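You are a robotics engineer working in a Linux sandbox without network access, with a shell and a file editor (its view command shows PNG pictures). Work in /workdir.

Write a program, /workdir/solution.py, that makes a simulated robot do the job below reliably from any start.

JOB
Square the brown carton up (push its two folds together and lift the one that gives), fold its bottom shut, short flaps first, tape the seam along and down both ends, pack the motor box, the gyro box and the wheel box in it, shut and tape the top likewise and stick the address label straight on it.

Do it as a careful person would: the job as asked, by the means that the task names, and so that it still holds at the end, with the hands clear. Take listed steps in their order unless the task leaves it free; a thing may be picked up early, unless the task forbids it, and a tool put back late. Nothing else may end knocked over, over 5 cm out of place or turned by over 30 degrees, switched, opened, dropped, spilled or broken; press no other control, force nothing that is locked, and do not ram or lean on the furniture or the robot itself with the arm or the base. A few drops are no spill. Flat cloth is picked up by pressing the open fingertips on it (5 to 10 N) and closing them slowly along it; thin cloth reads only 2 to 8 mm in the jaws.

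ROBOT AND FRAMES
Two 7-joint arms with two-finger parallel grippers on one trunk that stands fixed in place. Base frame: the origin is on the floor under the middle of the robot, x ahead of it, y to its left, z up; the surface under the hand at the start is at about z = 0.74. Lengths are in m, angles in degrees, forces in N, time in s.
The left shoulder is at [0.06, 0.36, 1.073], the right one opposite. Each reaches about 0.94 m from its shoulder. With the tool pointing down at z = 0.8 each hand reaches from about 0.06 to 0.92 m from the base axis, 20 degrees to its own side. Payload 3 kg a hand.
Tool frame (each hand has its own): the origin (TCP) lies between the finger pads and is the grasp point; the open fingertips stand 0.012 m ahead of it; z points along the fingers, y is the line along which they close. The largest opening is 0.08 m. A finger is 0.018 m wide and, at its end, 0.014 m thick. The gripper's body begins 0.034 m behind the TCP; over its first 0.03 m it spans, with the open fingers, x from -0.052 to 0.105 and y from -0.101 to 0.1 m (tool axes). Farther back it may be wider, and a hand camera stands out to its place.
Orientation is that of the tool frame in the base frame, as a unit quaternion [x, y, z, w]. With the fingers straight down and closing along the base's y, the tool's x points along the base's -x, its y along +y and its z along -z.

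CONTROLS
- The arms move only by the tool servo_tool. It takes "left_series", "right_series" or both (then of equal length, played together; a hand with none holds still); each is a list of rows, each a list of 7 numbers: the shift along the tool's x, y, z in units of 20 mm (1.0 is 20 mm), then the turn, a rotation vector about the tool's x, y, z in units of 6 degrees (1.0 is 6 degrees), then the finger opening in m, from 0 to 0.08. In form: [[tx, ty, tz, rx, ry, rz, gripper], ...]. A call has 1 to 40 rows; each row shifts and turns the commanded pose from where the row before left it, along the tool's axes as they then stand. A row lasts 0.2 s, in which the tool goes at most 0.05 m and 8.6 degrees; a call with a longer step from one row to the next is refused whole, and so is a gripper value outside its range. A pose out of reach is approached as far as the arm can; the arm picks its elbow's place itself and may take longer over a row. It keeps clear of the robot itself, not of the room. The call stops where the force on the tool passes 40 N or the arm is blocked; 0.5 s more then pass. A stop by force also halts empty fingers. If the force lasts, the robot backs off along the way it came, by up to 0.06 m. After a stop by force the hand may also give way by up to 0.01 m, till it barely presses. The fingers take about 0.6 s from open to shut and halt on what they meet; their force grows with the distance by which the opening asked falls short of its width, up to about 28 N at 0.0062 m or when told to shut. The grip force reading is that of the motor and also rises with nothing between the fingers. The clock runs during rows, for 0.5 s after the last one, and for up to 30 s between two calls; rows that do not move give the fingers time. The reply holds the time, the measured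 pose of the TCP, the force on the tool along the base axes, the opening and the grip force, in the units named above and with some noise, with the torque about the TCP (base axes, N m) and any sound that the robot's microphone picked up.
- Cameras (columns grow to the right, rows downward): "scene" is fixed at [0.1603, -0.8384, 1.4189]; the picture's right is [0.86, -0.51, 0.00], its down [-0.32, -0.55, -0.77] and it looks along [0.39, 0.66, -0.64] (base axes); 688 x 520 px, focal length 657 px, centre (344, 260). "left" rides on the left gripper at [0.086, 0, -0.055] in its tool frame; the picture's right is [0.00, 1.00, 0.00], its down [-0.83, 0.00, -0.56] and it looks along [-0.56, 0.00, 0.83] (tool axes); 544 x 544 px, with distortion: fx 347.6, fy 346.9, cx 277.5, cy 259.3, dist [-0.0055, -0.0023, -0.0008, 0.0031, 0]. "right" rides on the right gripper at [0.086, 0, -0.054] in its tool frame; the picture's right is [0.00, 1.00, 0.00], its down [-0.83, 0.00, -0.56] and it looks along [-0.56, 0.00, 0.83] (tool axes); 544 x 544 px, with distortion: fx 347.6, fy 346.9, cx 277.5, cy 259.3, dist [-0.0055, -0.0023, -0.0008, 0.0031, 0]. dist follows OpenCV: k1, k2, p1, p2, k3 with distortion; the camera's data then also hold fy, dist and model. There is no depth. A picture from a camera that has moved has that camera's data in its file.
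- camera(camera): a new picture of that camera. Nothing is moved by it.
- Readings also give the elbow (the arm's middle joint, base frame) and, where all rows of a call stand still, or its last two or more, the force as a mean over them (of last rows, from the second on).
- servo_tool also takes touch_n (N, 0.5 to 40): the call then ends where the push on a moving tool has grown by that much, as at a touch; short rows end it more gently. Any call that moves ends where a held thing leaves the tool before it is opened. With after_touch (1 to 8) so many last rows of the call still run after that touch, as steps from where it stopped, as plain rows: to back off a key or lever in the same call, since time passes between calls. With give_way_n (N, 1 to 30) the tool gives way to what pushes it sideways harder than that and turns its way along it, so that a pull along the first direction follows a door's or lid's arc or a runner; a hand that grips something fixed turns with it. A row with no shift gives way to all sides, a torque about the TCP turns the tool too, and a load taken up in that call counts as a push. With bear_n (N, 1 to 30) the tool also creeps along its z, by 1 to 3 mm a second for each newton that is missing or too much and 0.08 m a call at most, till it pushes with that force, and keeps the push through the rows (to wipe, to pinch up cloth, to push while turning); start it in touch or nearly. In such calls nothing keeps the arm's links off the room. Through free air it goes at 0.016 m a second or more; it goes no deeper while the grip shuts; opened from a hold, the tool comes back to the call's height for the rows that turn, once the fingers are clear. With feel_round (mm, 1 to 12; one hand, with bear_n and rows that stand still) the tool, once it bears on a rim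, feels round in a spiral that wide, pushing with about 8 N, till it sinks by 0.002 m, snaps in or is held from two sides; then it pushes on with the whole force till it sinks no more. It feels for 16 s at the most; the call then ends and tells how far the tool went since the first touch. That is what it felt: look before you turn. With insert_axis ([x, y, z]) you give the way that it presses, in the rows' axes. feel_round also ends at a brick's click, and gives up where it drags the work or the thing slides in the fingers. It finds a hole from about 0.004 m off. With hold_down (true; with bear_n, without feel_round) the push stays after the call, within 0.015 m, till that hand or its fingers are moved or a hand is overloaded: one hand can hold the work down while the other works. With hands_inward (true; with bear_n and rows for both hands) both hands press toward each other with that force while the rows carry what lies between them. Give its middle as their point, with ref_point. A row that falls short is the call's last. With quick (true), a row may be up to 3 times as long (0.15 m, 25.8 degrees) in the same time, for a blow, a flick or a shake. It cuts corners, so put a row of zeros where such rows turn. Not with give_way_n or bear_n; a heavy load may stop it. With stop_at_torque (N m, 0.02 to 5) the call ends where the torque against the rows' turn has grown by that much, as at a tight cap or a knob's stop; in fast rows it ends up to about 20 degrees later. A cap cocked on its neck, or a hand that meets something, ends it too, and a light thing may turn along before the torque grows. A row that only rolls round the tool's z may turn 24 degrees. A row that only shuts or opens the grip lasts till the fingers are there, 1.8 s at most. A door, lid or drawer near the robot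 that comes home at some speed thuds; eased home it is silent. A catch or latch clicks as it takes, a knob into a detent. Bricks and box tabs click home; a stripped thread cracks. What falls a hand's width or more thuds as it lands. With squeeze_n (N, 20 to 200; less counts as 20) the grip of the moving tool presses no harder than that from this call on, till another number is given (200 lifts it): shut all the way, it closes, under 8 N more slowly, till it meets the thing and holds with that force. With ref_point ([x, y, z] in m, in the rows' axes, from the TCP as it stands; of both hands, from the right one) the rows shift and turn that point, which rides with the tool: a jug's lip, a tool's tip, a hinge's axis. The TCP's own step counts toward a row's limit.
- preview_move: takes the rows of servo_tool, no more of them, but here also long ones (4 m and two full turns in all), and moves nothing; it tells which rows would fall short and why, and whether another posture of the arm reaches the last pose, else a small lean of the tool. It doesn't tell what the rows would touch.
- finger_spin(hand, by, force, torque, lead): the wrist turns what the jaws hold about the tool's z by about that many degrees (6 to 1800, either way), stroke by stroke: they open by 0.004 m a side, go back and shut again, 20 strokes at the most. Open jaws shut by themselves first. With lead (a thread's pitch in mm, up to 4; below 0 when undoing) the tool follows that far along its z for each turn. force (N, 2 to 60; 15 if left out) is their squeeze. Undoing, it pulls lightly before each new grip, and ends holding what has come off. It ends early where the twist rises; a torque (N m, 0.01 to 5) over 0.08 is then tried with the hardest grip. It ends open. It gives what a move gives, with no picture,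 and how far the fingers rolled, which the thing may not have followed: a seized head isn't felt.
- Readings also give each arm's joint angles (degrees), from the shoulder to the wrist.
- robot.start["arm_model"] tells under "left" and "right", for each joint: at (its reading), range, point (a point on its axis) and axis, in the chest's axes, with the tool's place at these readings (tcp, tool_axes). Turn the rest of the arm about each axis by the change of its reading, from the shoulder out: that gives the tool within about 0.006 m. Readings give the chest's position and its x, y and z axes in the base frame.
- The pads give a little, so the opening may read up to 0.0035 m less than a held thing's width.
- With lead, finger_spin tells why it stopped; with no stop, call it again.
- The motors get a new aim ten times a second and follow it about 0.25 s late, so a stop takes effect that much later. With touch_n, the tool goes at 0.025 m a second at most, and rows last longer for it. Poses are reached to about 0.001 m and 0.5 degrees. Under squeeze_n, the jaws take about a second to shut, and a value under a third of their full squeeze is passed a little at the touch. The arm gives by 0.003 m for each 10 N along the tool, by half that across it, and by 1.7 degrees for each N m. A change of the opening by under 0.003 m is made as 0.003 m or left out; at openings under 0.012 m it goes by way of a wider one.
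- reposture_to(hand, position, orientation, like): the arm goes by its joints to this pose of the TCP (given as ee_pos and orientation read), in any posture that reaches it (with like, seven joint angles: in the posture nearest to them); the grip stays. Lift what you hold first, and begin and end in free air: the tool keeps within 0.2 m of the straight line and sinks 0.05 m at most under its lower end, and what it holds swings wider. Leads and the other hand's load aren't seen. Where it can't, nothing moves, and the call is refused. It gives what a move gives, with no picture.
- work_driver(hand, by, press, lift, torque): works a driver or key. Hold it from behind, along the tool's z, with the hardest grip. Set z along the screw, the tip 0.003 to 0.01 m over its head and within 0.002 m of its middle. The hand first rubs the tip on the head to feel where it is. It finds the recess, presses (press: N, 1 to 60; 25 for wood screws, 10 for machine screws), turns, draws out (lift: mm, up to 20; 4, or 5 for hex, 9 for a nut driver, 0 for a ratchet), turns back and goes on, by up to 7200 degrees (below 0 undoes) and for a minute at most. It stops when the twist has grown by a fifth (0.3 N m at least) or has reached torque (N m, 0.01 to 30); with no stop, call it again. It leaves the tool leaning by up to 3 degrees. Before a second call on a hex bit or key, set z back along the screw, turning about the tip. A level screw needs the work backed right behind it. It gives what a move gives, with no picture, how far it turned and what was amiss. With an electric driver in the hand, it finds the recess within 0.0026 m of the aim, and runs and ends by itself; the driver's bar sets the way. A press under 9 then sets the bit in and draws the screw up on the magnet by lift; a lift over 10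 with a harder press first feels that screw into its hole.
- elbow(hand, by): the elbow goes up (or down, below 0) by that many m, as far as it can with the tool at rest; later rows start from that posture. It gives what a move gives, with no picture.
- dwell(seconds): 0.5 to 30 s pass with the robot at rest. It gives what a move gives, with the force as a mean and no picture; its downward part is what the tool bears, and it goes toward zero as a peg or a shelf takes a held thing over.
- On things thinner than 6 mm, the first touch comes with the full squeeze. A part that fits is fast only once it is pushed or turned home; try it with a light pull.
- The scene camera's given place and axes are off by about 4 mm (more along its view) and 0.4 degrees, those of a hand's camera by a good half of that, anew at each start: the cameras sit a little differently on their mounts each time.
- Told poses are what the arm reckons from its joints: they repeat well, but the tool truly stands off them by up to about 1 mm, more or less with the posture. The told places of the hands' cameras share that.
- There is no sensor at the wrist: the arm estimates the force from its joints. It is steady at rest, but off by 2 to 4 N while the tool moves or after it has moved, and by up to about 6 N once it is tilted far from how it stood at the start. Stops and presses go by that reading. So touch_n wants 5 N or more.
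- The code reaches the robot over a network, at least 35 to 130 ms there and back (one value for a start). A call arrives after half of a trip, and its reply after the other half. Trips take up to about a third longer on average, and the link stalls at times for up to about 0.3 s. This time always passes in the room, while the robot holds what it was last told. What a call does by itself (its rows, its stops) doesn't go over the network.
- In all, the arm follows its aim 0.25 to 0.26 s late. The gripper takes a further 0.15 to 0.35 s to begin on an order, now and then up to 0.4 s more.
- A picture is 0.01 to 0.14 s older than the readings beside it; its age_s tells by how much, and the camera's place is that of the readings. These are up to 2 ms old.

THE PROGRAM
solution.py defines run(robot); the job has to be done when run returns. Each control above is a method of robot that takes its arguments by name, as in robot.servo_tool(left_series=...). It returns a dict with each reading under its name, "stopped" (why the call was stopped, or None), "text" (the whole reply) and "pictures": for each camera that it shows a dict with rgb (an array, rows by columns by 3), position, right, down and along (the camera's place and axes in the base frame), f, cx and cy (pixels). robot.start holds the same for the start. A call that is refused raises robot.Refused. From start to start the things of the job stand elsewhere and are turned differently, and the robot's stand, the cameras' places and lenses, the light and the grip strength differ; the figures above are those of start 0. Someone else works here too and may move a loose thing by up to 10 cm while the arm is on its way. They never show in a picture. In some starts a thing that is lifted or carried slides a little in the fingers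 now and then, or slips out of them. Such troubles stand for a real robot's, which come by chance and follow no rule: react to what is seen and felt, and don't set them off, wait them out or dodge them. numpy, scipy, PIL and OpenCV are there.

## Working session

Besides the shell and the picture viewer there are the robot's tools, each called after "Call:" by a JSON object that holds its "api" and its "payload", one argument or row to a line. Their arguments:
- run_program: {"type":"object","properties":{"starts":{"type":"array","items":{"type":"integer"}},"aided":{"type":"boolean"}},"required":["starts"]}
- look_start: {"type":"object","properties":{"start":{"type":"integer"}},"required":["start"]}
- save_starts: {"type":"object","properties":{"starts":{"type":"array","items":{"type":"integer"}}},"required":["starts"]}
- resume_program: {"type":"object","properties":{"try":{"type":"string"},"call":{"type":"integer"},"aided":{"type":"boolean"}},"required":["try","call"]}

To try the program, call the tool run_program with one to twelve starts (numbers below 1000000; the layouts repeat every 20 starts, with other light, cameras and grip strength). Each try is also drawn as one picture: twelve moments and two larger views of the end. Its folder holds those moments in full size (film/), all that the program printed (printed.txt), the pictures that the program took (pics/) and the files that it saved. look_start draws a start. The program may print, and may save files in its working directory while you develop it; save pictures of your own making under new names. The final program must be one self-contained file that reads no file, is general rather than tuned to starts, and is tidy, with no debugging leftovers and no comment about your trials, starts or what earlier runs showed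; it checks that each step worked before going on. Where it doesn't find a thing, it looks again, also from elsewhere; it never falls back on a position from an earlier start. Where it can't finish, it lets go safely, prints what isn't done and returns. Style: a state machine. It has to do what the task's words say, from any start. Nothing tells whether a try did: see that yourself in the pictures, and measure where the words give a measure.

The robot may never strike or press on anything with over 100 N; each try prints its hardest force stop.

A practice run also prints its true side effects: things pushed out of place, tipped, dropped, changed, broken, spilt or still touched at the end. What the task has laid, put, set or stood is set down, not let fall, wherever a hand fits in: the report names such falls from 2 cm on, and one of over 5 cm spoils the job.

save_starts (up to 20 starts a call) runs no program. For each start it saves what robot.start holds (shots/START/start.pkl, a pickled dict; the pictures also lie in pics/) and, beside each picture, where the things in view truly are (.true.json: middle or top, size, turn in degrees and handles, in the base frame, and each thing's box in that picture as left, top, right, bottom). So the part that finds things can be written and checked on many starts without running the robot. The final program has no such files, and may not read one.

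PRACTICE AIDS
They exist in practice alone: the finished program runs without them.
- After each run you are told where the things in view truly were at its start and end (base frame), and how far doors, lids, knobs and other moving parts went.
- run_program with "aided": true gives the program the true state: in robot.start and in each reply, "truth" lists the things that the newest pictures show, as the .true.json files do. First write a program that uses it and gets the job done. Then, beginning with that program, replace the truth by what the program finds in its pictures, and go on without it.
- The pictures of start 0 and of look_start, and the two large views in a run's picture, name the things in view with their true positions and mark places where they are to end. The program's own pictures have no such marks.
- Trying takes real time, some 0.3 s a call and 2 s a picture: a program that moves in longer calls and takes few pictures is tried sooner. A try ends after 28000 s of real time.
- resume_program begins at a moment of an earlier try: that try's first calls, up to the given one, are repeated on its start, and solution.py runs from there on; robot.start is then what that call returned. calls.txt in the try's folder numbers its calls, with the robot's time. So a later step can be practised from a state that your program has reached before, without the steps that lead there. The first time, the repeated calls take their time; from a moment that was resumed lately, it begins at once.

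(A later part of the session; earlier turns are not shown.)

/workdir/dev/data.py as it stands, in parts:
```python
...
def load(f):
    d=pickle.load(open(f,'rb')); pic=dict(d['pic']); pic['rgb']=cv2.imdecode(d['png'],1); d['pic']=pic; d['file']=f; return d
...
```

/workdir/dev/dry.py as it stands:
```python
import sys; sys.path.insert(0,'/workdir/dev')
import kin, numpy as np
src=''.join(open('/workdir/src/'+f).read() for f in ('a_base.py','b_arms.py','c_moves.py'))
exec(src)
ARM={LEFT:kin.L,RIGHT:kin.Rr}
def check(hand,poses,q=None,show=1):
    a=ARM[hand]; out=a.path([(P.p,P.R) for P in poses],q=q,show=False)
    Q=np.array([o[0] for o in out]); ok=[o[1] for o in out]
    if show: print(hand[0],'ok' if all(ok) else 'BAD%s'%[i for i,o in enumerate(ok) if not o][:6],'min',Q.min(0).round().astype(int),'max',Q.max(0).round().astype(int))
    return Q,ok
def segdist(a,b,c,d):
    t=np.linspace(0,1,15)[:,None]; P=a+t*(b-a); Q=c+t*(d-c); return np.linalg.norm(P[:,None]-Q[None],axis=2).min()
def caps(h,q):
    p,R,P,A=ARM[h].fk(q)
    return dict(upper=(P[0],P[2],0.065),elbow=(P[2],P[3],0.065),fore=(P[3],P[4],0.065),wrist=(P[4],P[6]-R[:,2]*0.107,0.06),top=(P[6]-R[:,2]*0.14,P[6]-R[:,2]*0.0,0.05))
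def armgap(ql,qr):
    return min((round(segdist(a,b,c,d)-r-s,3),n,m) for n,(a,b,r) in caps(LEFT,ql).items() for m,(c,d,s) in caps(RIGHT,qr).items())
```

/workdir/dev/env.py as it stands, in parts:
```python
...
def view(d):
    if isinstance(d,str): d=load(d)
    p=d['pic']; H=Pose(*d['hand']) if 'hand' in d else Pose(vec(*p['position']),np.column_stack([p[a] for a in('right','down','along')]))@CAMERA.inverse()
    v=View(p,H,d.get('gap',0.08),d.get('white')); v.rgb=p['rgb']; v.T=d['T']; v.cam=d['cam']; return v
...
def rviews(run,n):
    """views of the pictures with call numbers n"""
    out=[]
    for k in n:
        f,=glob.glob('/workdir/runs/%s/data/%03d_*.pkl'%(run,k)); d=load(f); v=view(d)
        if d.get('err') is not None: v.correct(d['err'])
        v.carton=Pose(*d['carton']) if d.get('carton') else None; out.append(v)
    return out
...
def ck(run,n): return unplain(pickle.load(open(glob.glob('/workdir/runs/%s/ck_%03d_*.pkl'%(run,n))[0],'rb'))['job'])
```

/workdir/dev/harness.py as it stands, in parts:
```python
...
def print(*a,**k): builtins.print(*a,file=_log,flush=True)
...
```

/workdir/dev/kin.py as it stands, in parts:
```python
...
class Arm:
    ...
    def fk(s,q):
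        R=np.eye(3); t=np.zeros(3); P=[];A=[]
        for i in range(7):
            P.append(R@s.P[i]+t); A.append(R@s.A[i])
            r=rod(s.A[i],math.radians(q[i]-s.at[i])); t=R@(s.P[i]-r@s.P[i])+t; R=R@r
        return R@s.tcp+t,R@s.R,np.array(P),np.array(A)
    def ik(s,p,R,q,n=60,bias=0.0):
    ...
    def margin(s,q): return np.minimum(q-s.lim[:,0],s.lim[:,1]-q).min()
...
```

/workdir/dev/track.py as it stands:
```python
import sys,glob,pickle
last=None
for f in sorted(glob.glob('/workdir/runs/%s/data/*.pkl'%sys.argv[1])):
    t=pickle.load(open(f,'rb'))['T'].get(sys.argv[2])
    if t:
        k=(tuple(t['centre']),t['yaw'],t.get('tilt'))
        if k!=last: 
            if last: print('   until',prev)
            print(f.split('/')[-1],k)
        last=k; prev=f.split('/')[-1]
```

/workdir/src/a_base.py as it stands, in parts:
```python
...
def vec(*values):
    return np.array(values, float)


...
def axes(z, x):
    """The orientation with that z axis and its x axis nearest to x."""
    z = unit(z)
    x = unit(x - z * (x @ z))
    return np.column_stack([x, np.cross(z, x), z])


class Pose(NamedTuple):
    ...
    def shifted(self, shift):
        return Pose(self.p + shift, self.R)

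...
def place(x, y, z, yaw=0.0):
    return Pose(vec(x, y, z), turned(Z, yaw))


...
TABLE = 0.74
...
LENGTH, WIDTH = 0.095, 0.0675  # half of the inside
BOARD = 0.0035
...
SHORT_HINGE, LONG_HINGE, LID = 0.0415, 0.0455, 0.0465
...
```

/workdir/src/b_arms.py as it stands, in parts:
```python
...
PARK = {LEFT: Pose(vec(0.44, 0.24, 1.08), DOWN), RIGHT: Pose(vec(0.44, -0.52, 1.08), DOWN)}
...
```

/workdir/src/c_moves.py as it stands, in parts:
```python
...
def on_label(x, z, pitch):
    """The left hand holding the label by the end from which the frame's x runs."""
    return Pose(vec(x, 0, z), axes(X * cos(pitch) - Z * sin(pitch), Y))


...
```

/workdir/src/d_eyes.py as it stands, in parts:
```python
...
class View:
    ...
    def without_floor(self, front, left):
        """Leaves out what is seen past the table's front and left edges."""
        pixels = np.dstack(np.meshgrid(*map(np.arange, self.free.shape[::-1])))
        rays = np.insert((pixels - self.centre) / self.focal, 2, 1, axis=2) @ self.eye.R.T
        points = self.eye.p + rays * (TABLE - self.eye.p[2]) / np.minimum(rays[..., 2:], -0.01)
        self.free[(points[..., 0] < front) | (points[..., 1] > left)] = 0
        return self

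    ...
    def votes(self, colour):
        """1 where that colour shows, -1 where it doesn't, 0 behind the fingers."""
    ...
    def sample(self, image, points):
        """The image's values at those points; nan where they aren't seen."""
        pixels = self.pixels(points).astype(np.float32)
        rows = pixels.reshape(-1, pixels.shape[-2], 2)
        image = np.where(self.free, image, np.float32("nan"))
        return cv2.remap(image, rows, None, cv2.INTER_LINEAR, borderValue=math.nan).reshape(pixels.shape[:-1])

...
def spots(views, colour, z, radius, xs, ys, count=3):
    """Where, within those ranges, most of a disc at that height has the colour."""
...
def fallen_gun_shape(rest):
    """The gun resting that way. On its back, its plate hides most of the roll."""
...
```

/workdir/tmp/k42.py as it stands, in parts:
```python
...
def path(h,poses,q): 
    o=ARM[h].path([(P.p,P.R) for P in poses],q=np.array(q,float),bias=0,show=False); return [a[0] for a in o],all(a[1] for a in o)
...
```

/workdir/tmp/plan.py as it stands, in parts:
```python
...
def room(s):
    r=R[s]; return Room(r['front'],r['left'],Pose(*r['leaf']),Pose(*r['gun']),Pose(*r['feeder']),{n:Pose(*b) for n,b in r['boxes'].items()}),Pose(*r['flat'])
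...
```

```bash
cd /workdir; cat dev/kin.py; cat dev/env.py; python3 - <<'EOF'
import pickle,numpy as np
R=pickle.load(open('/workdir/tmp/rooms.pkl','rb'))
for s,r in R.items(): print(s,np.round(r['feeder'][0][:2],3),round(np.degrees(np.arctan2(r['feeder'][1][1,0],r['feeder'][1][0,0]))),round(r['front'],3),round(r['left'],3))
EOF
```

```text
import pickle,numpy as np,math
from scipy.spatial.transform import Rotation as Rot
np.set_printoptions(suppress=True,precision=3,linewidth=200)
_M=pickle.load(open('/workdir/shots/0/start.pkl','rb'))['arm_model']
CH=np.array([0,0,1.073])
def V(*a): return np.array(a,float)
def unit(v): v=np.asarray(v,float); return v/np.linalg.norm(v)
def rod(a,t):
    K=np.array([[0,-a[2],a[1]],[a[2],0,-a[0]],[-a[1],a[0],0]]); return np.eye(3)+math.sin(t)*K+(1-math.cos(t))*K@K
def rot(a,d): return rod(unit(a),math.radians(d))
def frame(z, x=None, y=None):
    z=unit(z)
    if x is not None:
        x=np.asarray(x,float); x=unit(x-z*(x@z)); y=np.cross(z,x)
    else:
        y=np.asarray(y,float); y=unit(y-z*(y@z)); x=np.cross(y,z)
    return np.column_stack([x,y,z])
X,Y,Z=np.eye(3); DOWN=frame(-Z,x=-X)
class Arm:
    def __init__(s,h):
        m=_M[h]; s.at=np.array(m['at']); s.lim=np.array(m['range']); s.P=np.array(m['point'])+CH; s.A=np.array([unit(a) for a in m['axis']])
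        s.tcp=np.array(m['tcp'])+CH; s.R=Rot.from_matrix(np.array(m['tool_axes']).T).as_matrix(); s.h=h
        s.home=V(10,0,0,130,0,55,10)
    def fk(s,q):
        R=np.eye(3); t=np.zeros(3); P=[];A=[]
        for i in range(7):
            P.append(R@s.P[i]+t); A.append(R@s.A[i])
            r=rod(s.A[i],math.radians(q[i]-s.at[i])); t=R@(s.P[i]-r@s.P[i])+t; R=R@r
        return R@s.tcp+t,R@s.R,np.array(P),np.array(A)
    def ik(s,p,R,q,n=60,bias=0.0):
        q=np.array(q,float)
        for it in range(n):
            pp,RR,P,A=s.fk(q); e=np.r_[p-pp,0.2*Rot.from_matrix(R@RR.T).as_rotvec()]
            if np.linalg.norm(e)<2e-4 and (bias==0 or it>25): return q,True
            J=np.vstack([np.cross(A,pp-P).T,0.2*A.T]); Ji=J.T@np.linalg.inv(J@J.T+1e-4*np.eye(6))
            dq=np.degrees(Ji@e)
            if bias:
                mid=s.lim.mean(1); half=(s.lim[:,1]-s.lim[:,0])/2; u=(q-mid)/half
                dq+=(np.eye(7)-Ji@J)@(-bias*(u**5*60+ (q-s.home)/half*np.array([1,.3,2,.3,.3,.3,0])*3)) *(it<22)
            dq*=min(1,15/max(1e-9,abs(dq).max())); q=np.clip(q+dq,s.lim[:,0]+1,s.lim[:,1]-1)
        return q,np.linalg.norm(e)<1e-3
    def margin(s,q): return np.minimum(q-s.lim[:,0],s.lim[:,1]-q).min()
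    def path(s,poses,q=None,bias=1.0,show=True):
        q=s.home if q is None else q; out=[]; p0,R0=s.fk(q)[:2]
        for p,R in poses:
            w=Rot.from_matrix(R0.T@R).as_rotvec(); n=int(max(np.linalg.norm(p-p0)/0.04,np.degrees(np.linalg.norm(w))/10))+1; good=True
            for k in range(1,n+1):
                q,ok=s.ik(p0+(p-p0)*k/n,R0@Rot.from_rotvec(w*k/n).as_matrix(),q,bias=bias); good&=ok
            p0,R0=p,R; out.append((q,ok))
            if show:
                P=s.fk(q)[2]; print(s.h[0],'ok ' if good else ('end' if ok else 'BAD'),np.round(q).astype(int),'m%3d'%s.margin(q),'elb',P[3].round(2),'wr',P[4].round(2))
        return out
    def capsules(s,q):
        p,R,P,A=s.fk(q)
        return [(P[0],P[2],0.065),(P[2],P[3],0.065),(P[3],P[4],0.065),(P[4],P[6]-R[:,2]*0.107,0.06),(P[6]-R[:,2]*0.14,P[6]-R[:,2]*0.03,0.05)]
L=Arm('left'); Rr=Arm('right')
import sys,glob,os; sys.path.insert(0,'/workdir/dev')
exec(''.join(open('/workdir/src/'+f).read() for f in ('a_base.py','b_arms.py','c_moves.py','d_eyes.py','e_room.py')))
from data import load,sheet
from lay import truth
exec(open('/workdir/dev/scene.py').read())
np.set_printoptions(suppress=True,precision=3,linewidth=200)
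def files(s,pat='survey'): return sorted(glob.glob('/workdir/runs/04[678]_start%d/data/*%s*.pkl'%(20+s,pat)))
def view(d):
    if isinstance(d,str): d=load(d)
    p=d['pic']; H=Pose(*d['hand']) if 'hand' in d else Pose(vec(*p['position']),np.column_stack([p[a] for a in('right','down','along')]))@CAMERA.inverse()
    v=View(p,H,d.get('gap',0.08),d.get('white')); v.rgb=p['rgb']; v.T=d['T']; v.cam=d['cam']; return v
def views(s,pat='survey'):
    E={h:find_mount_error([view(f) for f in files(s)+files(s,'near') if f.endswith(h+'.pkl')]) for h in HANDS}
    return [v.correct(E[v.cam]) for v in [view(f) for f in files(s,pat) if 'scene' not in f]]
exec(open('/workdir/dev/ctruth.py').read())
def overlay(v,parts):
    im=v.rgb.astype(np.uint8).copy()
    for p in parts: cv2.polylines(im,[cv2.convexHull(v.pixels(p).astype(np.int32))],True,(0,255,0),1)
    return im
def rviews(run,n):
    """views of the pictures with call numbers n"""
    out=[]
    for k in n:
        f,=glob.glob('/workdir/runs/%s/data/%03d_*.pkl'%(run,k)); d=load(f); v=view(d)
        if d.get('err') is not None: v.correct(d['err'])
        v.carton=Pose(*d['carton']) if d.get('carton') else None; out.append(v)
    return out
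import pickle
def unplain(o):
    if type(o) is tuple and len(o)==3 and isinstance(o[0],str):
        if o[0]=='__pose__': return Pose(o[1],o[2])
        if o[0]=='__obj__': x=object.__new__(globals()[o[1]]); x.__dict__.update(unplain(o[2])); return x
    if isinstance(o,dict): return {k:unplain(v) for k,v in o.items()}
    if type(o) in(list,tuple): return type(o)(unplain(v) for v in o)
    return o
def ck(run,n): return unplain(pickle.load(open(glob.glob('/workdir/runs/%s/ck_%03d_*.pkl'%(run,n))[0],'rb'))['job'])
0 [ 0.613 -0.049] 2 0.248 0.119
1 [ 0.631 -0.072] -2 0.245 0.116
2 [0.737 0.001] -12 0.35 0.263
3 [ 0.591 -0.023] -25 0.248 0.167
4 [0.78  0.006] -23 0.398 0.212
5 [0.684 0.128] -1 0.347 0.263
6 [0.662 0.126] 31 0.299 0.263
7 [0.644 0.168] 0 0.299 0.263
8 [0.716 0.061] 8 0.347 0.164
9 [0.61  0.173] -27 0.248 0.317
10 [0.614 0.083] 12 0.248 0.215
11 [0.583 0.079] 0 0.245 0.215
12 [0.661 0.045] -4 0.299 0.215
13 [0.621 0.043] -13 0.245 0.164
14 [0.591 0.208] 36 0.248 0.314
15 [0.599 0.132] 17 0.245 0.266
16 [0.653 0.089] -18 0.299 0.263
17 [0.727 0.033] -17 0.347 0.167
18 [0.67  0.013] 22 0.299 0.164
19 [0.588 0.04 ] -19 0.296 0.266
```

```bash
cd /workdir; cat > tmp/lab.py <<'EOF'
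exec(open('/workdir/dev/dry.py').read())
import pickle
R=pickle.load(open('/workdir/tmp/rooms.pkl','rb'))
F=[Pose(*r['feeder']) for r in R.values()]+[place(x,y,0.815,a) for x,y,a in ((0.8,-0.05,-35),(0.8,0.25,-35),(0.8,0.25,35),(0.8,-0.05,35),(0.58,-0.07,35),(0.58,-0.07,-35),(0.58,0.22,-35))]
L=kin.L
for i,f in enumerate(F):
    lab=f@place(-0.038,0,0)
    ways=[lab@on_label(*s) for s in((-0.075,0.05,38),(-0.065,0.018,38),(-0.031,0.018,38),(-0.02,0.09,38))]
    out='%2d %.2f %5.2f %3.0f'%(i,*f.p[:2],f.yaw)
    for like in ([18,-25,0,145,0,60,18],[45,60,-70,120,70,10,-90],[20,50,-60,120,110,10,-150]):
        q=np.array(like,float); Q=[]; good=True
        if like[0]==18: q=L.path([(PARK[LEFT].p,PARK[LEFT].R)]+[(p.p,p.R) for p in [Pose(ways[0].p+0.15*Z,ways[0].R)]],q=q,show=False,bias=0)[-1][0]
        for P in ways:
            q,ok=L.ik(P.p,P.R,q,n=200); Q.append(q); good&=ok
        Q=np.array(Q); out+=' | %s %s m%2.0f e%s'%('ok ' if good else 'BAD',Q[1].round().astype(int),min(L.margin(q) for q in Q),L.fk(Q[1])[2][3].round(2))
    print(out)
print(L.lim)
EOF
OMP_NUM_THREADS=1 python3 tmp/lab.py | sed 's/  */ /g'
```

```text
 0 0.61 -0.05 2 | ok [ 26 31 23 122 -108 47 49] m49 e[0.25 0.23 1.3 ] | ok [ 87 54 -28 107 102 -28 -123] m 1 e[0.11 0.06 1.2 ] | ok [ 100 65 -51 97 161 -18 -173] m 3 e[0.07 0.05 1.16]
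 1 0.63 -0.07 -2 | ok [ 27 33 21 118 -111 44 47] m53 e[0.26 0.22 1.29] | ok [ 87 55 -29 105 99 -25 -123] m 2 e[0.12 0.06 1.19] | ok [ 97 65 -50 94 159 -17 -175] m 5 e[0.08 0.05 1.16]
 2 0.74 0.00 -12 | ok [ 18 36 13 110 -135 25 51] m29 e[0.29 0.27 1.28] | ok [ 58 47 -20 120 27 -32 -81] m 1 e[0.24 0.14 1.23] | ok [ 88 64 -54 102 151 8 -181] m13 e[0.14 0.06 1.17]
 3 0.59 -0.02 -25 | ok [ 8 25 28 133 -152 32 62] m12 e[0.25 0.29 1.33] | BAD [ 86 47 -44 145 0 -32 -50] m 1 e[0.14 0.09 1.25] | ok [ 113 58 -63 130 163 23 -193] m 1 e[0.01 0.07 1.21]
 4 0.78 0.01 -23 | ok [ 2 44 24 100 -151 15 47] m13 e[0.33 0.32 1.25] | BAD [ 34 47 -7 116 3 -32 -85] m 1 e[0.3 0.21 1.23] | ok [ 81 63 -55 103 145 23 -187] m19 e[0.17 0.07 1.17]
 5 0.68 0.13 -1 | ok [ 9 25 17 130 -136 34 60] m28 e[0.26 0.31 1.33] | BAD [ 83 54 -52 141 4 -32 -36] m 1 e[0.16 0.08 1.22] | ok [ 97 62 -61 121 162 10 -182] m 2 e[0.09 0.05 1.18]
 6 0.66 0.13 31 | ok [ 23 30 17 121 -91 55 52] m51 e[0.26 0.25 1.31] | ok [113 86 -68 124 59 24 -40] m13 e[0.01 0.04 1.06] | BAD [ 82 67 -47 88 163 -32 -166] m 1 e[0.16 0.06 1.14]
 7 0.64 0.17 -0 | ok [ 4 19 19 140 -142 36 66] m22 e[0.24 0.32 1.35] | BAD [ 88 56 -56 151 0 -32 -29] m 1 e[0.14 0.08 1.21] | ok [ 105 63 -64 132 163 16 -180] m 1 e[0.05 0.05 1.18]
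 8 0.72 0.06 8 | ok [ 21 32 13 117 -112 39 49] m52 e[0.27 0.26 1.3 ] | ok [ 82 59 -39 109 95 -17 -114] m 6 e[0.15 0.07 1.18] | ok [ 85 65 -49 96 153 -14 -171] m11 e[0.15 0.06 1.16]
 9 0.61 0.17 -27 | BAD [ -35 43 45 160 0 -32 -128] m 1 e[0.31 0.46 1.26] | BAD [ -35 43 45 160 0 -32 -127] m 1 e[0.31 0.46 1.26] | ok [ 100 51 -69 150 156 50 -208] m 1 e[0.09 0.09 1.25]
10 0.61 0.08 12 | ok [ 16 24 25 134 -109 49 56] m38 e[0.24 0.27 1.33] | ok [ 91 51 -35 125 91 -25 -102] m 5 e[0.1 0.07 1.22] | ok [ 103 64 -56 112 163 -14 -169] m 1 e[0.06 0.05 1.17]
11 0.58 0.08 -0 | ok [ 6 20 32 142 -126 45 61] m29 e[0.23 0.3 1.35] | ok [ 98 48 -44 149 34 -32 -52] m 1 e[0.08 0.08 1.24] | ok [ 116 64 -61 128 163 3 -171] m 1 e[-0.01 0.06 1.18]
12 0.66 0.05 -4 | ok [ 14 27 20 128 -128 37 56] m36 e[0.26 0.28 1.32] | ok [ 80 47 -35 135 33 -32 -66] m 1 e[0.15 0.1 1.24] | ok [ 101 63 -58 115 161 3 -180] m 3 e[0.07 0.05 1.18]
13 0.62 0.04 -13 | ok [ 8 23 25 135 -143 35 62] m21 e[0.25 0.3 1.33] | BAD [ 92 54 -53 146 0 -32 -35] m 1 e[0.11 0.07 1.22] | ok [ 110 61 -63 128 163 16 -185] m 1 e[0.03 0.06 1.19]
14 0.59 0.21 36 | ok [ 14 22 23 137 -92 56 60] m35 e[0.23 0.28 1.34] | ok [122 82 -65 139 64 22 -40] m17 e[-0.05 0.05 1.08] | ok [ 93 62 -51 110 163 -28 -159] m 1 e[0.11 0.05 1.18]
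15 0.60 0.13 17 | ok [ 12 21 27 139 -108 50 59] m33 e[0.23 0.29 1.34] | ok [ 91 49 -35 130 94 -26 -100] m 4 e[0.1 0.07 1.23] | ok [ 104 63 -56 117 163 -14 -165] m 1 e[0.05 0.05 1.18]
16 0.65 0.09 -18 | ok [ 7 23 18 132 -161 28 71] m 3 e[0.25 0.31 1.33] | BAD [ 63 41 -34 147 0 -32 -62] m 1 e[0.22 0.15 1.27] | ok [ 102 57 -64 132 161 28 -195] m 3 e[0.07 0.07 1.21]
17 0.73 0.03 -17 | ok [ 9 34 18 115 -149 23 58] m15 e[0.29 0.3 1.29] | BAD [ 61 47 -33 128 1 -32 -60] m 1 e[0.23 0.14 1.24] | ok [ 91 62 -58 113 153 19 -187] m11 e[0.13 0.06 1.18]
18 0.67 0.01 22 | ok [ 30 37 17 111 -90 55 46] m61 e[0.27 0.21 1.28] | ok [113 88 -70 113 56 26 -39] m11 e[0.01 0.04 1.05] | BAD [ 80 72 -44 70 163 -32 -171] m 1 e[0.17 0.06 1.11]
19 0.59 0.04 -19 | ok [ 7 20 26 140 -151 34 66] m13 e[0.23 0.3 1.34] | BAD [ 91 50 -50 152 0 -32 -42] m 1 e[0.12 0.08 1.24] | ok [ 117 62 -65 136 163 23 -185] m 1 e[-0.01 0.06 1.19]
20 0.80 -0.05 -35 | ok [ 37 54 -20 101 -34 -32 -53] m 1 e[0.32 0.2 1.2 ] | ok [ 19 51 7 105 -12 -28 -91] m 5 e[0.34 0.25 1.21] | ok [ 75 64 -53 96 137 31 -188] m21 e[0.2 0.08 1.17]
21 0.80 0.25 -35 | ok [ 57 57 -60 118 132 60 -208] m 1 e[0.28 0.16 1.21] | ok [-34 51 26 115 -58 -26 -86] m 7 e[0.32 0.5 1.21] | ok [ 57 57 -60 118 132 60 -208] m 1 e[0.28 0.16 1.21]
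22 0.80 0.25 35 | ok [ 18 38 2 107 -92 41 43] m59 e[0.3 0.28 1.27] | ok [ 85 85 -66 109 62 17 -53] m13 e[0.16 0.05 1.07] | BAD [ 56 72 -44 69 163 -32 -178] m 1 e[0.29 0.13 1.12]
23 0.80 -0.05 35 | ok [ 40 67 8 56 -68 66 23] m30 e[0.3 0.14 1.12] | ok [ 79 97 -82 58 41 56 -13] m 1 e[0.2 0.07 1.02] | BAD [ 40 79 22 42 90 -32 -147] m 1 e[0.29 0.13 1.06]
24 0.58 -0.07 35 | ok [ 42 46 22 95 -73 75 48] m53 e[0.25 0.15 1.24] | ok [119 94 -77 98 44 55 -13] m 5 e[-0.02 0.05 1.03] | BAD [ 65 76 15 35 116 -32 -152] m 1 e[0.18 0.05 1.07]
25 0.58 -0.07 -35 | ok [ 8 28 30 128 -161 27 62] m 3 e[0.26 0.29 1.32] | BAD [ 65 39 -23 142 0 -32 -72] m 1 e[0.2 0.14 1.27] | ok [ 112 56 -62 129 159 29 -197] m 5 e[0.02 0.07 1.22]
26 0.58 0.22 -35 | BAD [ -69 60 60 163 0 -32 -162] m 1 e[0.23 0.61 1.2 ] | BAD [ -69 60 60 163 0 -32 -162] m 1 e[0.23 0.61 1.2 ] | ok [ 98 62 -74 159 149 73 -208] m 1 e[0.1 0.06 1.2 ]
[[-164. 164.]
 [ -99. 99.]
 [-164. 164.]
 [ 6. 174.]
 [-164. 164.]
 [ -33. 179.]
 [-209. 119.]]
```

```bash
cd /workdir; cat > tmp/lab2.py <<'EOF'
exec(open('/workdir/dev/dry.py').read())
import pickle
R=pickle.load(open('/workdir/tmp/rooms.pkl','rb'))
F=[Pose(*R[i]['feeder']) for i in (3,4,6,9,14,16,18,19)]+[place(x,y,0.815,a) for x,y,a in ((0.8,-0.05,-35),(0.8,0.25,-35),(0.8,-0.05,35),(0.58,-0.07,-35),(0.58,0.22,-35))]
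L=kin.L; rng=np.random.default_rng(0)
for i,f in enumerate(F):
    lab=f@place(-0.038,0,0); P=lab@on_label(-0.05,0.018,38)
    best={}
    for k in range(120):
        q=np.array([rng.uniform(-60,90),rng.uniform(0,70),rng.uniform(-80,80),rng.uniform(90,150),rng.uniform(-160,160),rng.uniform(-20,70),rng.uniform(-200,110)])
        q,ok=L.ik(P.p,P.R,q,n=40)
        if ok:
            e=L.fk(q)[2][3]
            if e[2]<1.1 or q[1]<-10: continue
            key='flip-' if q[4]<-60 and q[6]>0 else 'flip+' if q[4]>60 and q[6]<-120 else 'plain+' if q[4]>0 else 'plain-'
            if L.margin(q)>best.get(key,(0,))[0]: best[key]=(L.margin(q),q,e)
    print('%.2f %5.2f %3.0f'%(*f.p[:2],f.yaw),*['| %s m%.0f %s e%s'%(k,m,q.round().astype(int),e.round(2)[1:]) for k,(m,q,e) in sorted(best.items())])
EOF
OMP_NUM_THREADS=1 python3 tmp/lab2.py | sed 's/  */ /g'; grep -n -B2 -A12 "== take_label" runs/105_start89/log.txt | cut -c1-200 | head -40
```

```text
0.59 -0.02 -25 | flip+ m11 [ 119 73 -66 129 153 28 -171] e[0.05 1.14] | flip- m16 [ -22 41 56 133 -148 41 38] e[0.39 1.28]
0.78 0.01 -23 | flip+ m21 [ 80 66 -55 100 143 23 -182] e[0.07 1.16] | flip- m22 [ -24 61 53 102 -142 28 11] e[0.42 1.18] | plain+ m1 [ 35 48 -9 112 1 -32 -82] e[0.2 1.22] | plain- m21 [ -32 73 64 104 -143 36 -2] e[0.46 1.13]
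0.66 0.13 31 | flip- m54 [ 28 30 9 120 -89 51 51] e[0.24 1.31] | plain+ m34 [101 65 -63 128 9 10 -7] e[0.05 1.17] | plain- m51 [ 84 44 -51 123 -56 21 40] e[0.11 1.26]
0.61 0.17 -27 | flip+ m1 [ 98 51 -68 148 155 49 -208] e[0.09 1.25] | plain+ m4 [ 56 19 -36 144 160 34 113] e[0.25 1.35] | plain- m5 [ -77 74 68 144 -159 36 -8] e[0.65 1.13]
0.59 0.21 36 | flip+ m5 [ 90 61 -49 110 156 -28 -154] e[0.06 1.18] | flip- m38 [ 30 20 5 136 -90 50 60] e[0.26 1.34] | plain+ m31 [112 66 -63 143 29 8 -18] e[0.05 1.17] | plain- m31 [106 54 -68 143 -28 8 26] e[0.08 1.23]
0.65 0.09 -18 | flip+ m7 [ 103 63 -65 131 157 29 -187] e[0.05 1.18] | flip- m12 [ -39 45 59 134 -152 39 34] e[0.46 1.27]
0.67 0.01 22 | flip- m63 [ 43 36 1 110 -84 47 45] e[0.19 1.28] | plain+ m33 [101 66 -61 117 5 14 -6] e[0.05 1.16] | plain- m54 [ 79 45 -41 112 -58 26 36] e[0.11 1.25]
0.59 0.04 -19 | flip+ m11 [ 123 77 -67 136 153 29 -162] e[0.05 1.11] | flip- m16 [ -27 36 57 140 -148 43 45] e[0.4 1.3]
0.80 -0.05 -35 | flip+ m19 [ 70 62 -47 92 134 26 -190] e[0.09 1.17] | flip- m25 [ -8 61 38 84 -139 7 11] e[0.35 1.17] | plain+ m8 [ 13 54 18 102 1 -25 -109] e[0.27 1.2 ] | plain- m30 [ -18 69 52 88 -134 15 -8] e[0.4 1.14]
0.80 0.25 -35 | flip+ m1 [ 54 55 -57 115 131 57 -208] e[0.17 1.22] | flip- m5 [ -47 64 49 92 -159 -8 4] e[0.54 1.16] | plain+ m28 [-43 58 56 98 132 -5 81] e[0.51 1.2 ] | plain- m30 [ -53 68 51 100 -124 -3 -38] e[0.57 1.14]
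0.80 -0.05 35 | flip- m32 [ 44 67 0 55 -60 62 21] e[0.14 1.12] | plain- m32 [ 44 67 -1 55 -59 62 21] e[0.14 1.12]
0.58 -0.07 -35 | flip+ m11 [ 119 72 -67 128 153 35 -177] e[0.05 1.14] | flip- m12 [ -33 64 66 131 -152 44 12] e[0.46 1.18]
0.58 0.22 -35 | flip+ m8 [ 103 77 -72 158 156 79 -195] e[0.04 1.12] | plain+ m20 [-19 14 25 148 143 33 99] e[0.37 1.36] | plain- m10 [ -89 76 64 144 -154 21 -27] e[0.67 1.12]
97-   441 carton at 0.493 -0.047 23 flaps 90 90 90 90 (90 90 90 90) err  -0.8   0.4   0.5 sh 88.7 q0.95
98-   446 taped True
99:== take_label call 447 t=940
100-   451 label feeder at 0.610 0.184 -59 err   3.0   0.7   1.4 q0.62
101-   454 label feeder at 0.610 0.192 -43 err  -4.2   5.3  16.9 q0.70
102-take_label: the label feeder has moved
103-  457 t=957  l[0.551 0.281 0.866] F[1 1 1] g60.2 j4=148| r[0.439 -0.520 1.080] F[1 0 -1] g80.0 j4=142|  btf=90.1 fbf=90.1 ftf=90.3 ltf=90 lw=88.7 rtf=90 | C [0.467, 0.017, 0.786] yaw 22.0 tilt 90
104-      l [ 102  -55 -103  148   40   -4 -208] elbow [0.2  0.61 1.24]
105-      r [-25 -24   2 142   1  62 -24] elbow [ 0.01 -0.33  1.4 ]
106:== take_label call 458 t=958
107-   462 label feeder at 0.611 0.184 -57 err   3.4   1.7   2.5 q0.63
108-   465 label feeder at 0.612 0.190 -43 err  -1.7   5.1  16.6 q0.65
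109-take_label: the label feeder has moved
110-  468 t=977  l[0.550 0.279 0.865] F[3 1 1] g60.2 j4=141| r[0.439 -0.520 1.080] F[0 0 0] g80.0 j4=142|  btf=90.1 fbf=90.1 ftf=90.3 ltf=90 lw=88.7 rtf=90 | C [0.467, 0.017, 0.786] yaw 22.0 tilt 90
111-      l [ -88   79   65  141  -90   15 -106] elbow [0.14 0.68 1.1 ]
112-      r [-25 -24   2 142   1  62 -24] elbow [ 0.01 -0.33  1.4 ]
113:== take_label call 469 t=978
114-   474 label feeder at 0.610 0.184 -57 err   3.0   1.1   3.0 q0.64
115-   477 label feeder at 0.610 0.191 -42 err  -2.8   4.4  17.9 q0.65
116-take_label: the label feeder has moved
117-  480 t=1001  l[0.549 0.279 0.865] F[1 2 2] g60.2 j4=149| r[0.439 -0.520 1.080] F[0 1 0] g80.0 j4=142|  btf=90.1 fbf=90.1 ftf=90.3 ltf=90 lw=88.7 rtf=90 | C [0.467, 0.017, 0.786] yaw 22.0 tilt 90
118-      l [ 102  -57 -103  149   40   -8 -207] elbow [0.2  0.61 1.23]
119-      r [-25 -24   2 142   1  62 -24] elbow [ 0.01 -0.33  1.4 ]
120:== take_label call 481 t=1002
121-   485 label feeder at 0.611 0.184 -57 err   3.5   1.5   2.6 q0.64
122-   488 label feeder at 0.610 0.192 -43 err  -4.3   5.3  17.5 q0.68
123-take_label: the label feeder has moved
124-  491 t=1020  l[0.550 0.279 0.865] F[1 2 2] g60.2 j4=142| r[0.439 -0.520 1.080] F[0 1 0] g80.0 j4=142|  btf=90.1 fbf=90.1 ftf=90.3 ltf=90 lw=88.7 rtf=90 | C [0.467, 0.017, 0.786] yaw 22.0 tilt 90
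125-      l [ -82   68   61  142  -80    3 -108] elbow [0.17 0.66 1.16]
126-      r [-25 -24   2 142   1  62 -24] elbow [ 0.01 -0.33  1.4 ]
127-end 493 1031.7 not done: ['stick the label on']
```

```bash
cd /workdir; sed -n '/== put_gun_back call 456/,/== find_gun call 487/p' runs/115_start109/log.txt | cut -c1-260 | head -12; ls runs/115_start109/pics | grep png | awk -F_ '$1>=480 && $1<=530' | tr '\n' ' '; python3 dev/track.py 115_start109 "red tape gun" | tail -5
```

```text
== put_gun_back call 456 t=925
   STOP 457 stopped in row 16 (right hand): the held thing left the tool; the commanded pose is now the measured one
   SOUND 457 ['thud']
put_gun_back: a thing has slipped out of the fingers
  461 t=931  l[0.447 -0.014 0.848] F[-0 1 5] g79.6 j4=121| r[0.493 -0.375 1.100] F[0 -1 0] g0.0 j4=118|  btf=90.2 fbf=90 ftf=90.3 ltf=89.9 lw=88.6 rtf=89.9 | C [0.449, -0.001, 0.786] yaw 25.0 tilt 90
      l [  11   29   20  121 -129  -10   94] elbow [0.27 0.29 1.31]
      r [-98  29  85 118  24  96  12] elbow [ 0.12 -0.53  1.35]
== put_gun_back call 462 t=933
   467 fit_shape: the tape gun was not found q0.00
put_gun_back: the tape gun was not found
  470 t=947  l[0.440 0.239 1.080] F[-0 0 3] g79.6 j4=144| r[0.552 -0.332 1.076] F[0 -1 0] g80.0 j4=119|  btf=90.1 fbf=90 ftf=90.3 ltf=89.9 lw=88.6 rtf=89.9 | C [0.449, 0.0, 0.786] yaw 25.0 tilt 90
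      l [ 16 -27   1 144   0  62  18] elbow [-0.    0.38  1.39]
483_right.png 511_scene.png 512_left.png 513_right.png 519_right.png 520_scene.png 521_left.png 522_right.png 526_left.png 528_right.png 210_put_gun_back_right.pkl ((0.544, -0.338, 0.769), -6.0, 0)
   until 424_take_gun_right.pkl
432_tape_right.pkl ((0.664, 0.025, 1.024), -154.0, 90)
   until 432_tape_right.pkl
467_put_gun_back_right.pkl ((0.694, -0.215, 0.767), -90.0, 176)
```

View /workdir/runs/115_start109/film.png

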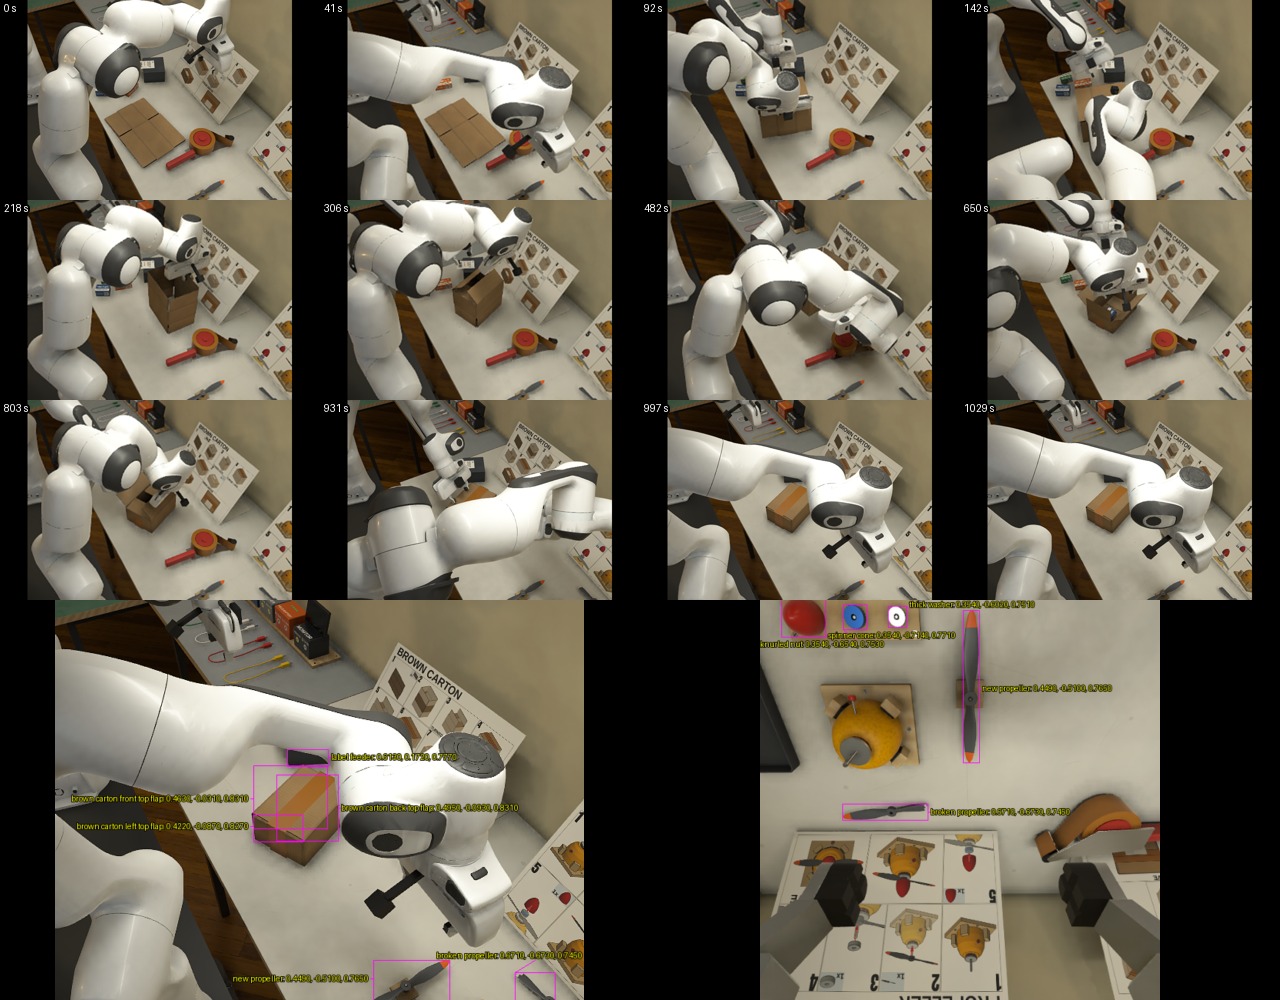

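```bash
cd /workdir; ls runs/115_start109/data | grep find_gun | head -8; cat > tmp/g.py <<'EOF'
exec(open('/workdir/dev/env.py').read())
run='115_start109'; J=ck(run,471); room=J['room']
V=[v.without_floor(room.front,room.left) for v in rviews(run,[int(f.split('/')[-1][:3]) for f in sorted(glob.glob('/workdir/runs/%s/data/*find_gun*'%run))[:4]])]
print(room.front,room.left,room.right,room.leaflet.p,room.leaflet.yaw)
sh=fallen_gun_shape('on its back')
xs,ys=(room.front, room.leaflet.p[0] + 0.05),(room.right - 0.15, 0)
print(spots(V,'warm',TABLE+0.055,0.035,xs,ys,8))
ims=[]
for v in V:
    im=v.rgb.astype(np.uint8).copy(); ims.append(im)
for v in V: ims.append(np.dstack([((v.votes('warm')+1)*127).astype(np.uint8),((v.votes('red')+1)*127).astype(np.uint8),((v.votes('red')+1)*127).astype(np.uint8)]))
cv2.imwrite('tmp/m.png',cv2.resize(np.vstack([np.hstack(ims[:4]),np.hstack(ims[4:])]),None,fx=0.7,fy=0.7)[...,::-1])
EOF
OMP_NUM_THREADS=1 python3 tmp/g.py
```

```text
474_find_gun_left.pkl
476_find_gun_right.pkl
479_find_gun_left.pkl
481_find_gun_right.pkl
490_find_gun_left.pkl
492_find_gun_right.pkl
495_find_gun_left.pkl
497_find_gun_right.pkl
0.24500000000000005 0.31399999999999995 -0.42382318752238335 [ 0.711 -0.2    0.74 ] -1.4210854715202004e-14
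[array([ 0.649, -0.258,  0.   ]), array([ 0.429, -0.082,  0.   ]), array([ 0.721, -0.142,  0.   ]), array([ 0.541, -0.038,  0.   ])]
```

View /workdir/tmp/m.png

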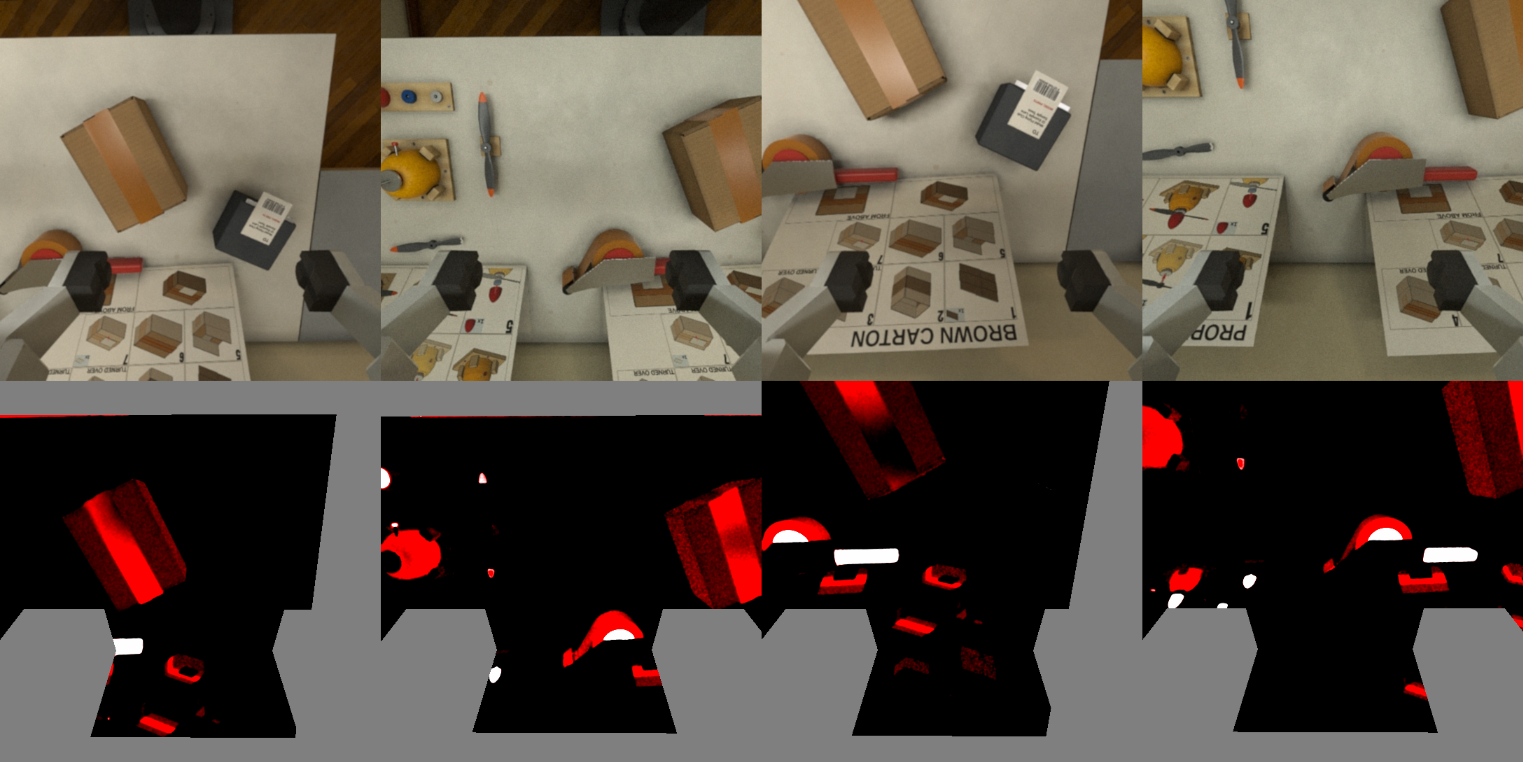

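```bash
cd /workdir; sed -n '/== pack call 317/,/== pack call 3[5-9]/p' runs/115_start103/log.txt | cut -c1-220; sed -n '/== make_room call 24/,/== place_flat/p' runs/115_start108/log.txt | cut -c1-200; cat > tmp/g.py <<'EOF'
exec(open('/workdir/dev/env.py').read())
run='115_start103'; fs=[int(f.split('/')[-1][:3]) for f in sorted(glob.glob('/workdir/runs/%s/data/2*check_tape*'%run))]; print(fs)
V=rviews(run,fs[2:8]); C=V[0].carton
def contrast(views, face, xs):
    strips = [np.linspace(y - 0.009, y + 0.009, 9) for y in (-0.046, 0, 0.046)]
    points = face(np.stack(np.meshgrid(xs, np.concatenate(strips), [0], indexing="ij"), -1)[:, :, 0])
    return np.array([np.hypot(*np.median(np.array([view.sample(image, points) for image in (view.red, view.yellow / 2)]).reshape(2, -1, 3, 9), 3) @ vec(-0.5, 1, -0.5)) for view in views])
for k in (0,2,4):
    vs=V[k:k+2]; ends = [C @ Pose(outward * (LENGTH + BOARD) + LID * Z, axes(outward, -Z)) for outward in (X, -X)]
    print(contrast(vs,C.shifted(LID*Z),np.linspace(-0.085,0.085,9)), [contrast([v],e,(0.014,0.022,0.03)) for v,e in zip(vs,ends)])
cv2.imwrite('tmp/m.png',cv2.resize(np.vstack([np.hstack([v.rgb for v in V[i::2]]) for i in (0,1)]).astype(np.uint8),None,fx=0.7,fy=0.7)[...,::-1])
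EOF
OMP_NUM_THREADS=1 python3 tmp/g.py
```

```text
== pack call 317 t=639
   322 carton at 0.492 -0.258 27 flaps -2 -2 -49 -49 (0 0 -47 -48) err   0.4  -0.5  -0.4 sh 87.2 q0.84
   326 gyro box at 0.349 0.103 142 err  -1.2  -2.3   0.0 q0.90
   329 gyro box at 0.350 0.103 142 err   0.0  -0.9  -0.2 q0.97
   STOP 330 stopped in row 6 (left hand): the force on the tool passed its limit at 40 N (the readings are from after the stop); the commanded pose is now the measured one
pack: a move was stopped in row 6 (left hand): the force on the tool passed its limit at 40 N
  334 t=662  l[0.338 0.112 0.829] F[-0 0 -1] g62.3 j4=161| r[0.441 -0.519 1.080] F[-1 1 1] g79.9 j4=142|  btf=-48.1 fbf=90.3 ftf=-47.1 lw=87.2 | C [0.457, -0.197, 0.786] yaw 27.0 tilt 90
      l [ 22   4  19 161  -4  16   7] elbow [0.14 0.3  1.38]
      r [-16 -24  -7 142  -3  62 -21] elbow [ 0.01 -0.35  1.4 ]
== find_box call 335 t=663
   340 carton at 0.492 -0.258 27 flaps -2 -4 -49 -49 (0 0 -47 -48) err   0.5  -0.4  -0.5 sh 87.2 q0.84
   344 fit_shape: the gyro box was not found q0.84
   355 carton at 0.489 -0.262 27 flaps -2 -2 -47 -45 (0 0 -47 -48) err  -4.0  -2.5  -0.5 sh 87.2 q0.78
   355 gyro box at 0.303 0.114 128 votes 1257 q1.00
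   355 gyro box at 0.300 0.116 124 votes 1274 q0.86
   355 gyro box at 0.298 0.118 142 votes 1741 q0.90
   365 gyro box at 0.297 0.119 144 votes 4368 q0.77
   365 gyro box at 0.300 0.117 153 votes 4865 q0.72
   365 gyro box at 0.300 0.117 142 votes 6302 q0.70
   FOUND 2 [0.3    0.1171 0.753 ] 142 true [0.302, 0.118, 0.753] -39.0 0
== pack call 366 t=706
== make_room call 24 t=34
   27 motor box at 0.499 0.008 130 err   1.8   2.3   3.7 q0.75
   34 motor box at 0.509 0.001 102 err  -0.0  -5.0  -0.3 q0.73
== make_room call 35 t=60
   38 wheel box at 0.549 0.074 148 err  -0.6  -0.9   0.5 q0.98
   STOP 41 stopped in row 3 (left hand): the force on the tool passed its limit at 40 N (the readings are from after the stop); the commanded pose is now the measured one
   46 wheel box at 0.560 0.092 137 err  -0.3  -1.3  -0.2 q0.95
== make_room call 47 t=79
== place_flat call 50 t=84
[246, 248, 251, 253, 256, 258, 261, 263]
[[0.334 0.337 0.33  0.32  0.297 0.279 0.27  0.281   nan]
 [0.327 0.346 0.357 0.361 0.36  0.346 0.344 0.337 0.347]] [array([[nan, nan, nan]]), array([[0.088, 0.075, 0.069]])]
[[0.323 0.334 0.332 0.318 0.292 0.272   nan   nan   nan]
 [0.354 0.362 0.363 0.366 0.353 0.35  0.342 0.336 0.337]] [array([[nan, nan, nan]]), array([[0.123, 0.12 , 0.116]])]
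[[0.334 0.343 0.342 0.325 0.304 0.286 0.279 0.286 0.316]
 [0.311 0.342 0.358 0.347 0.361 0.352 0.344 0.345 0.346]] [array([[0.241, 0.085, 0.033]]), array([[0.043, 0.044, 0.049]])]
```

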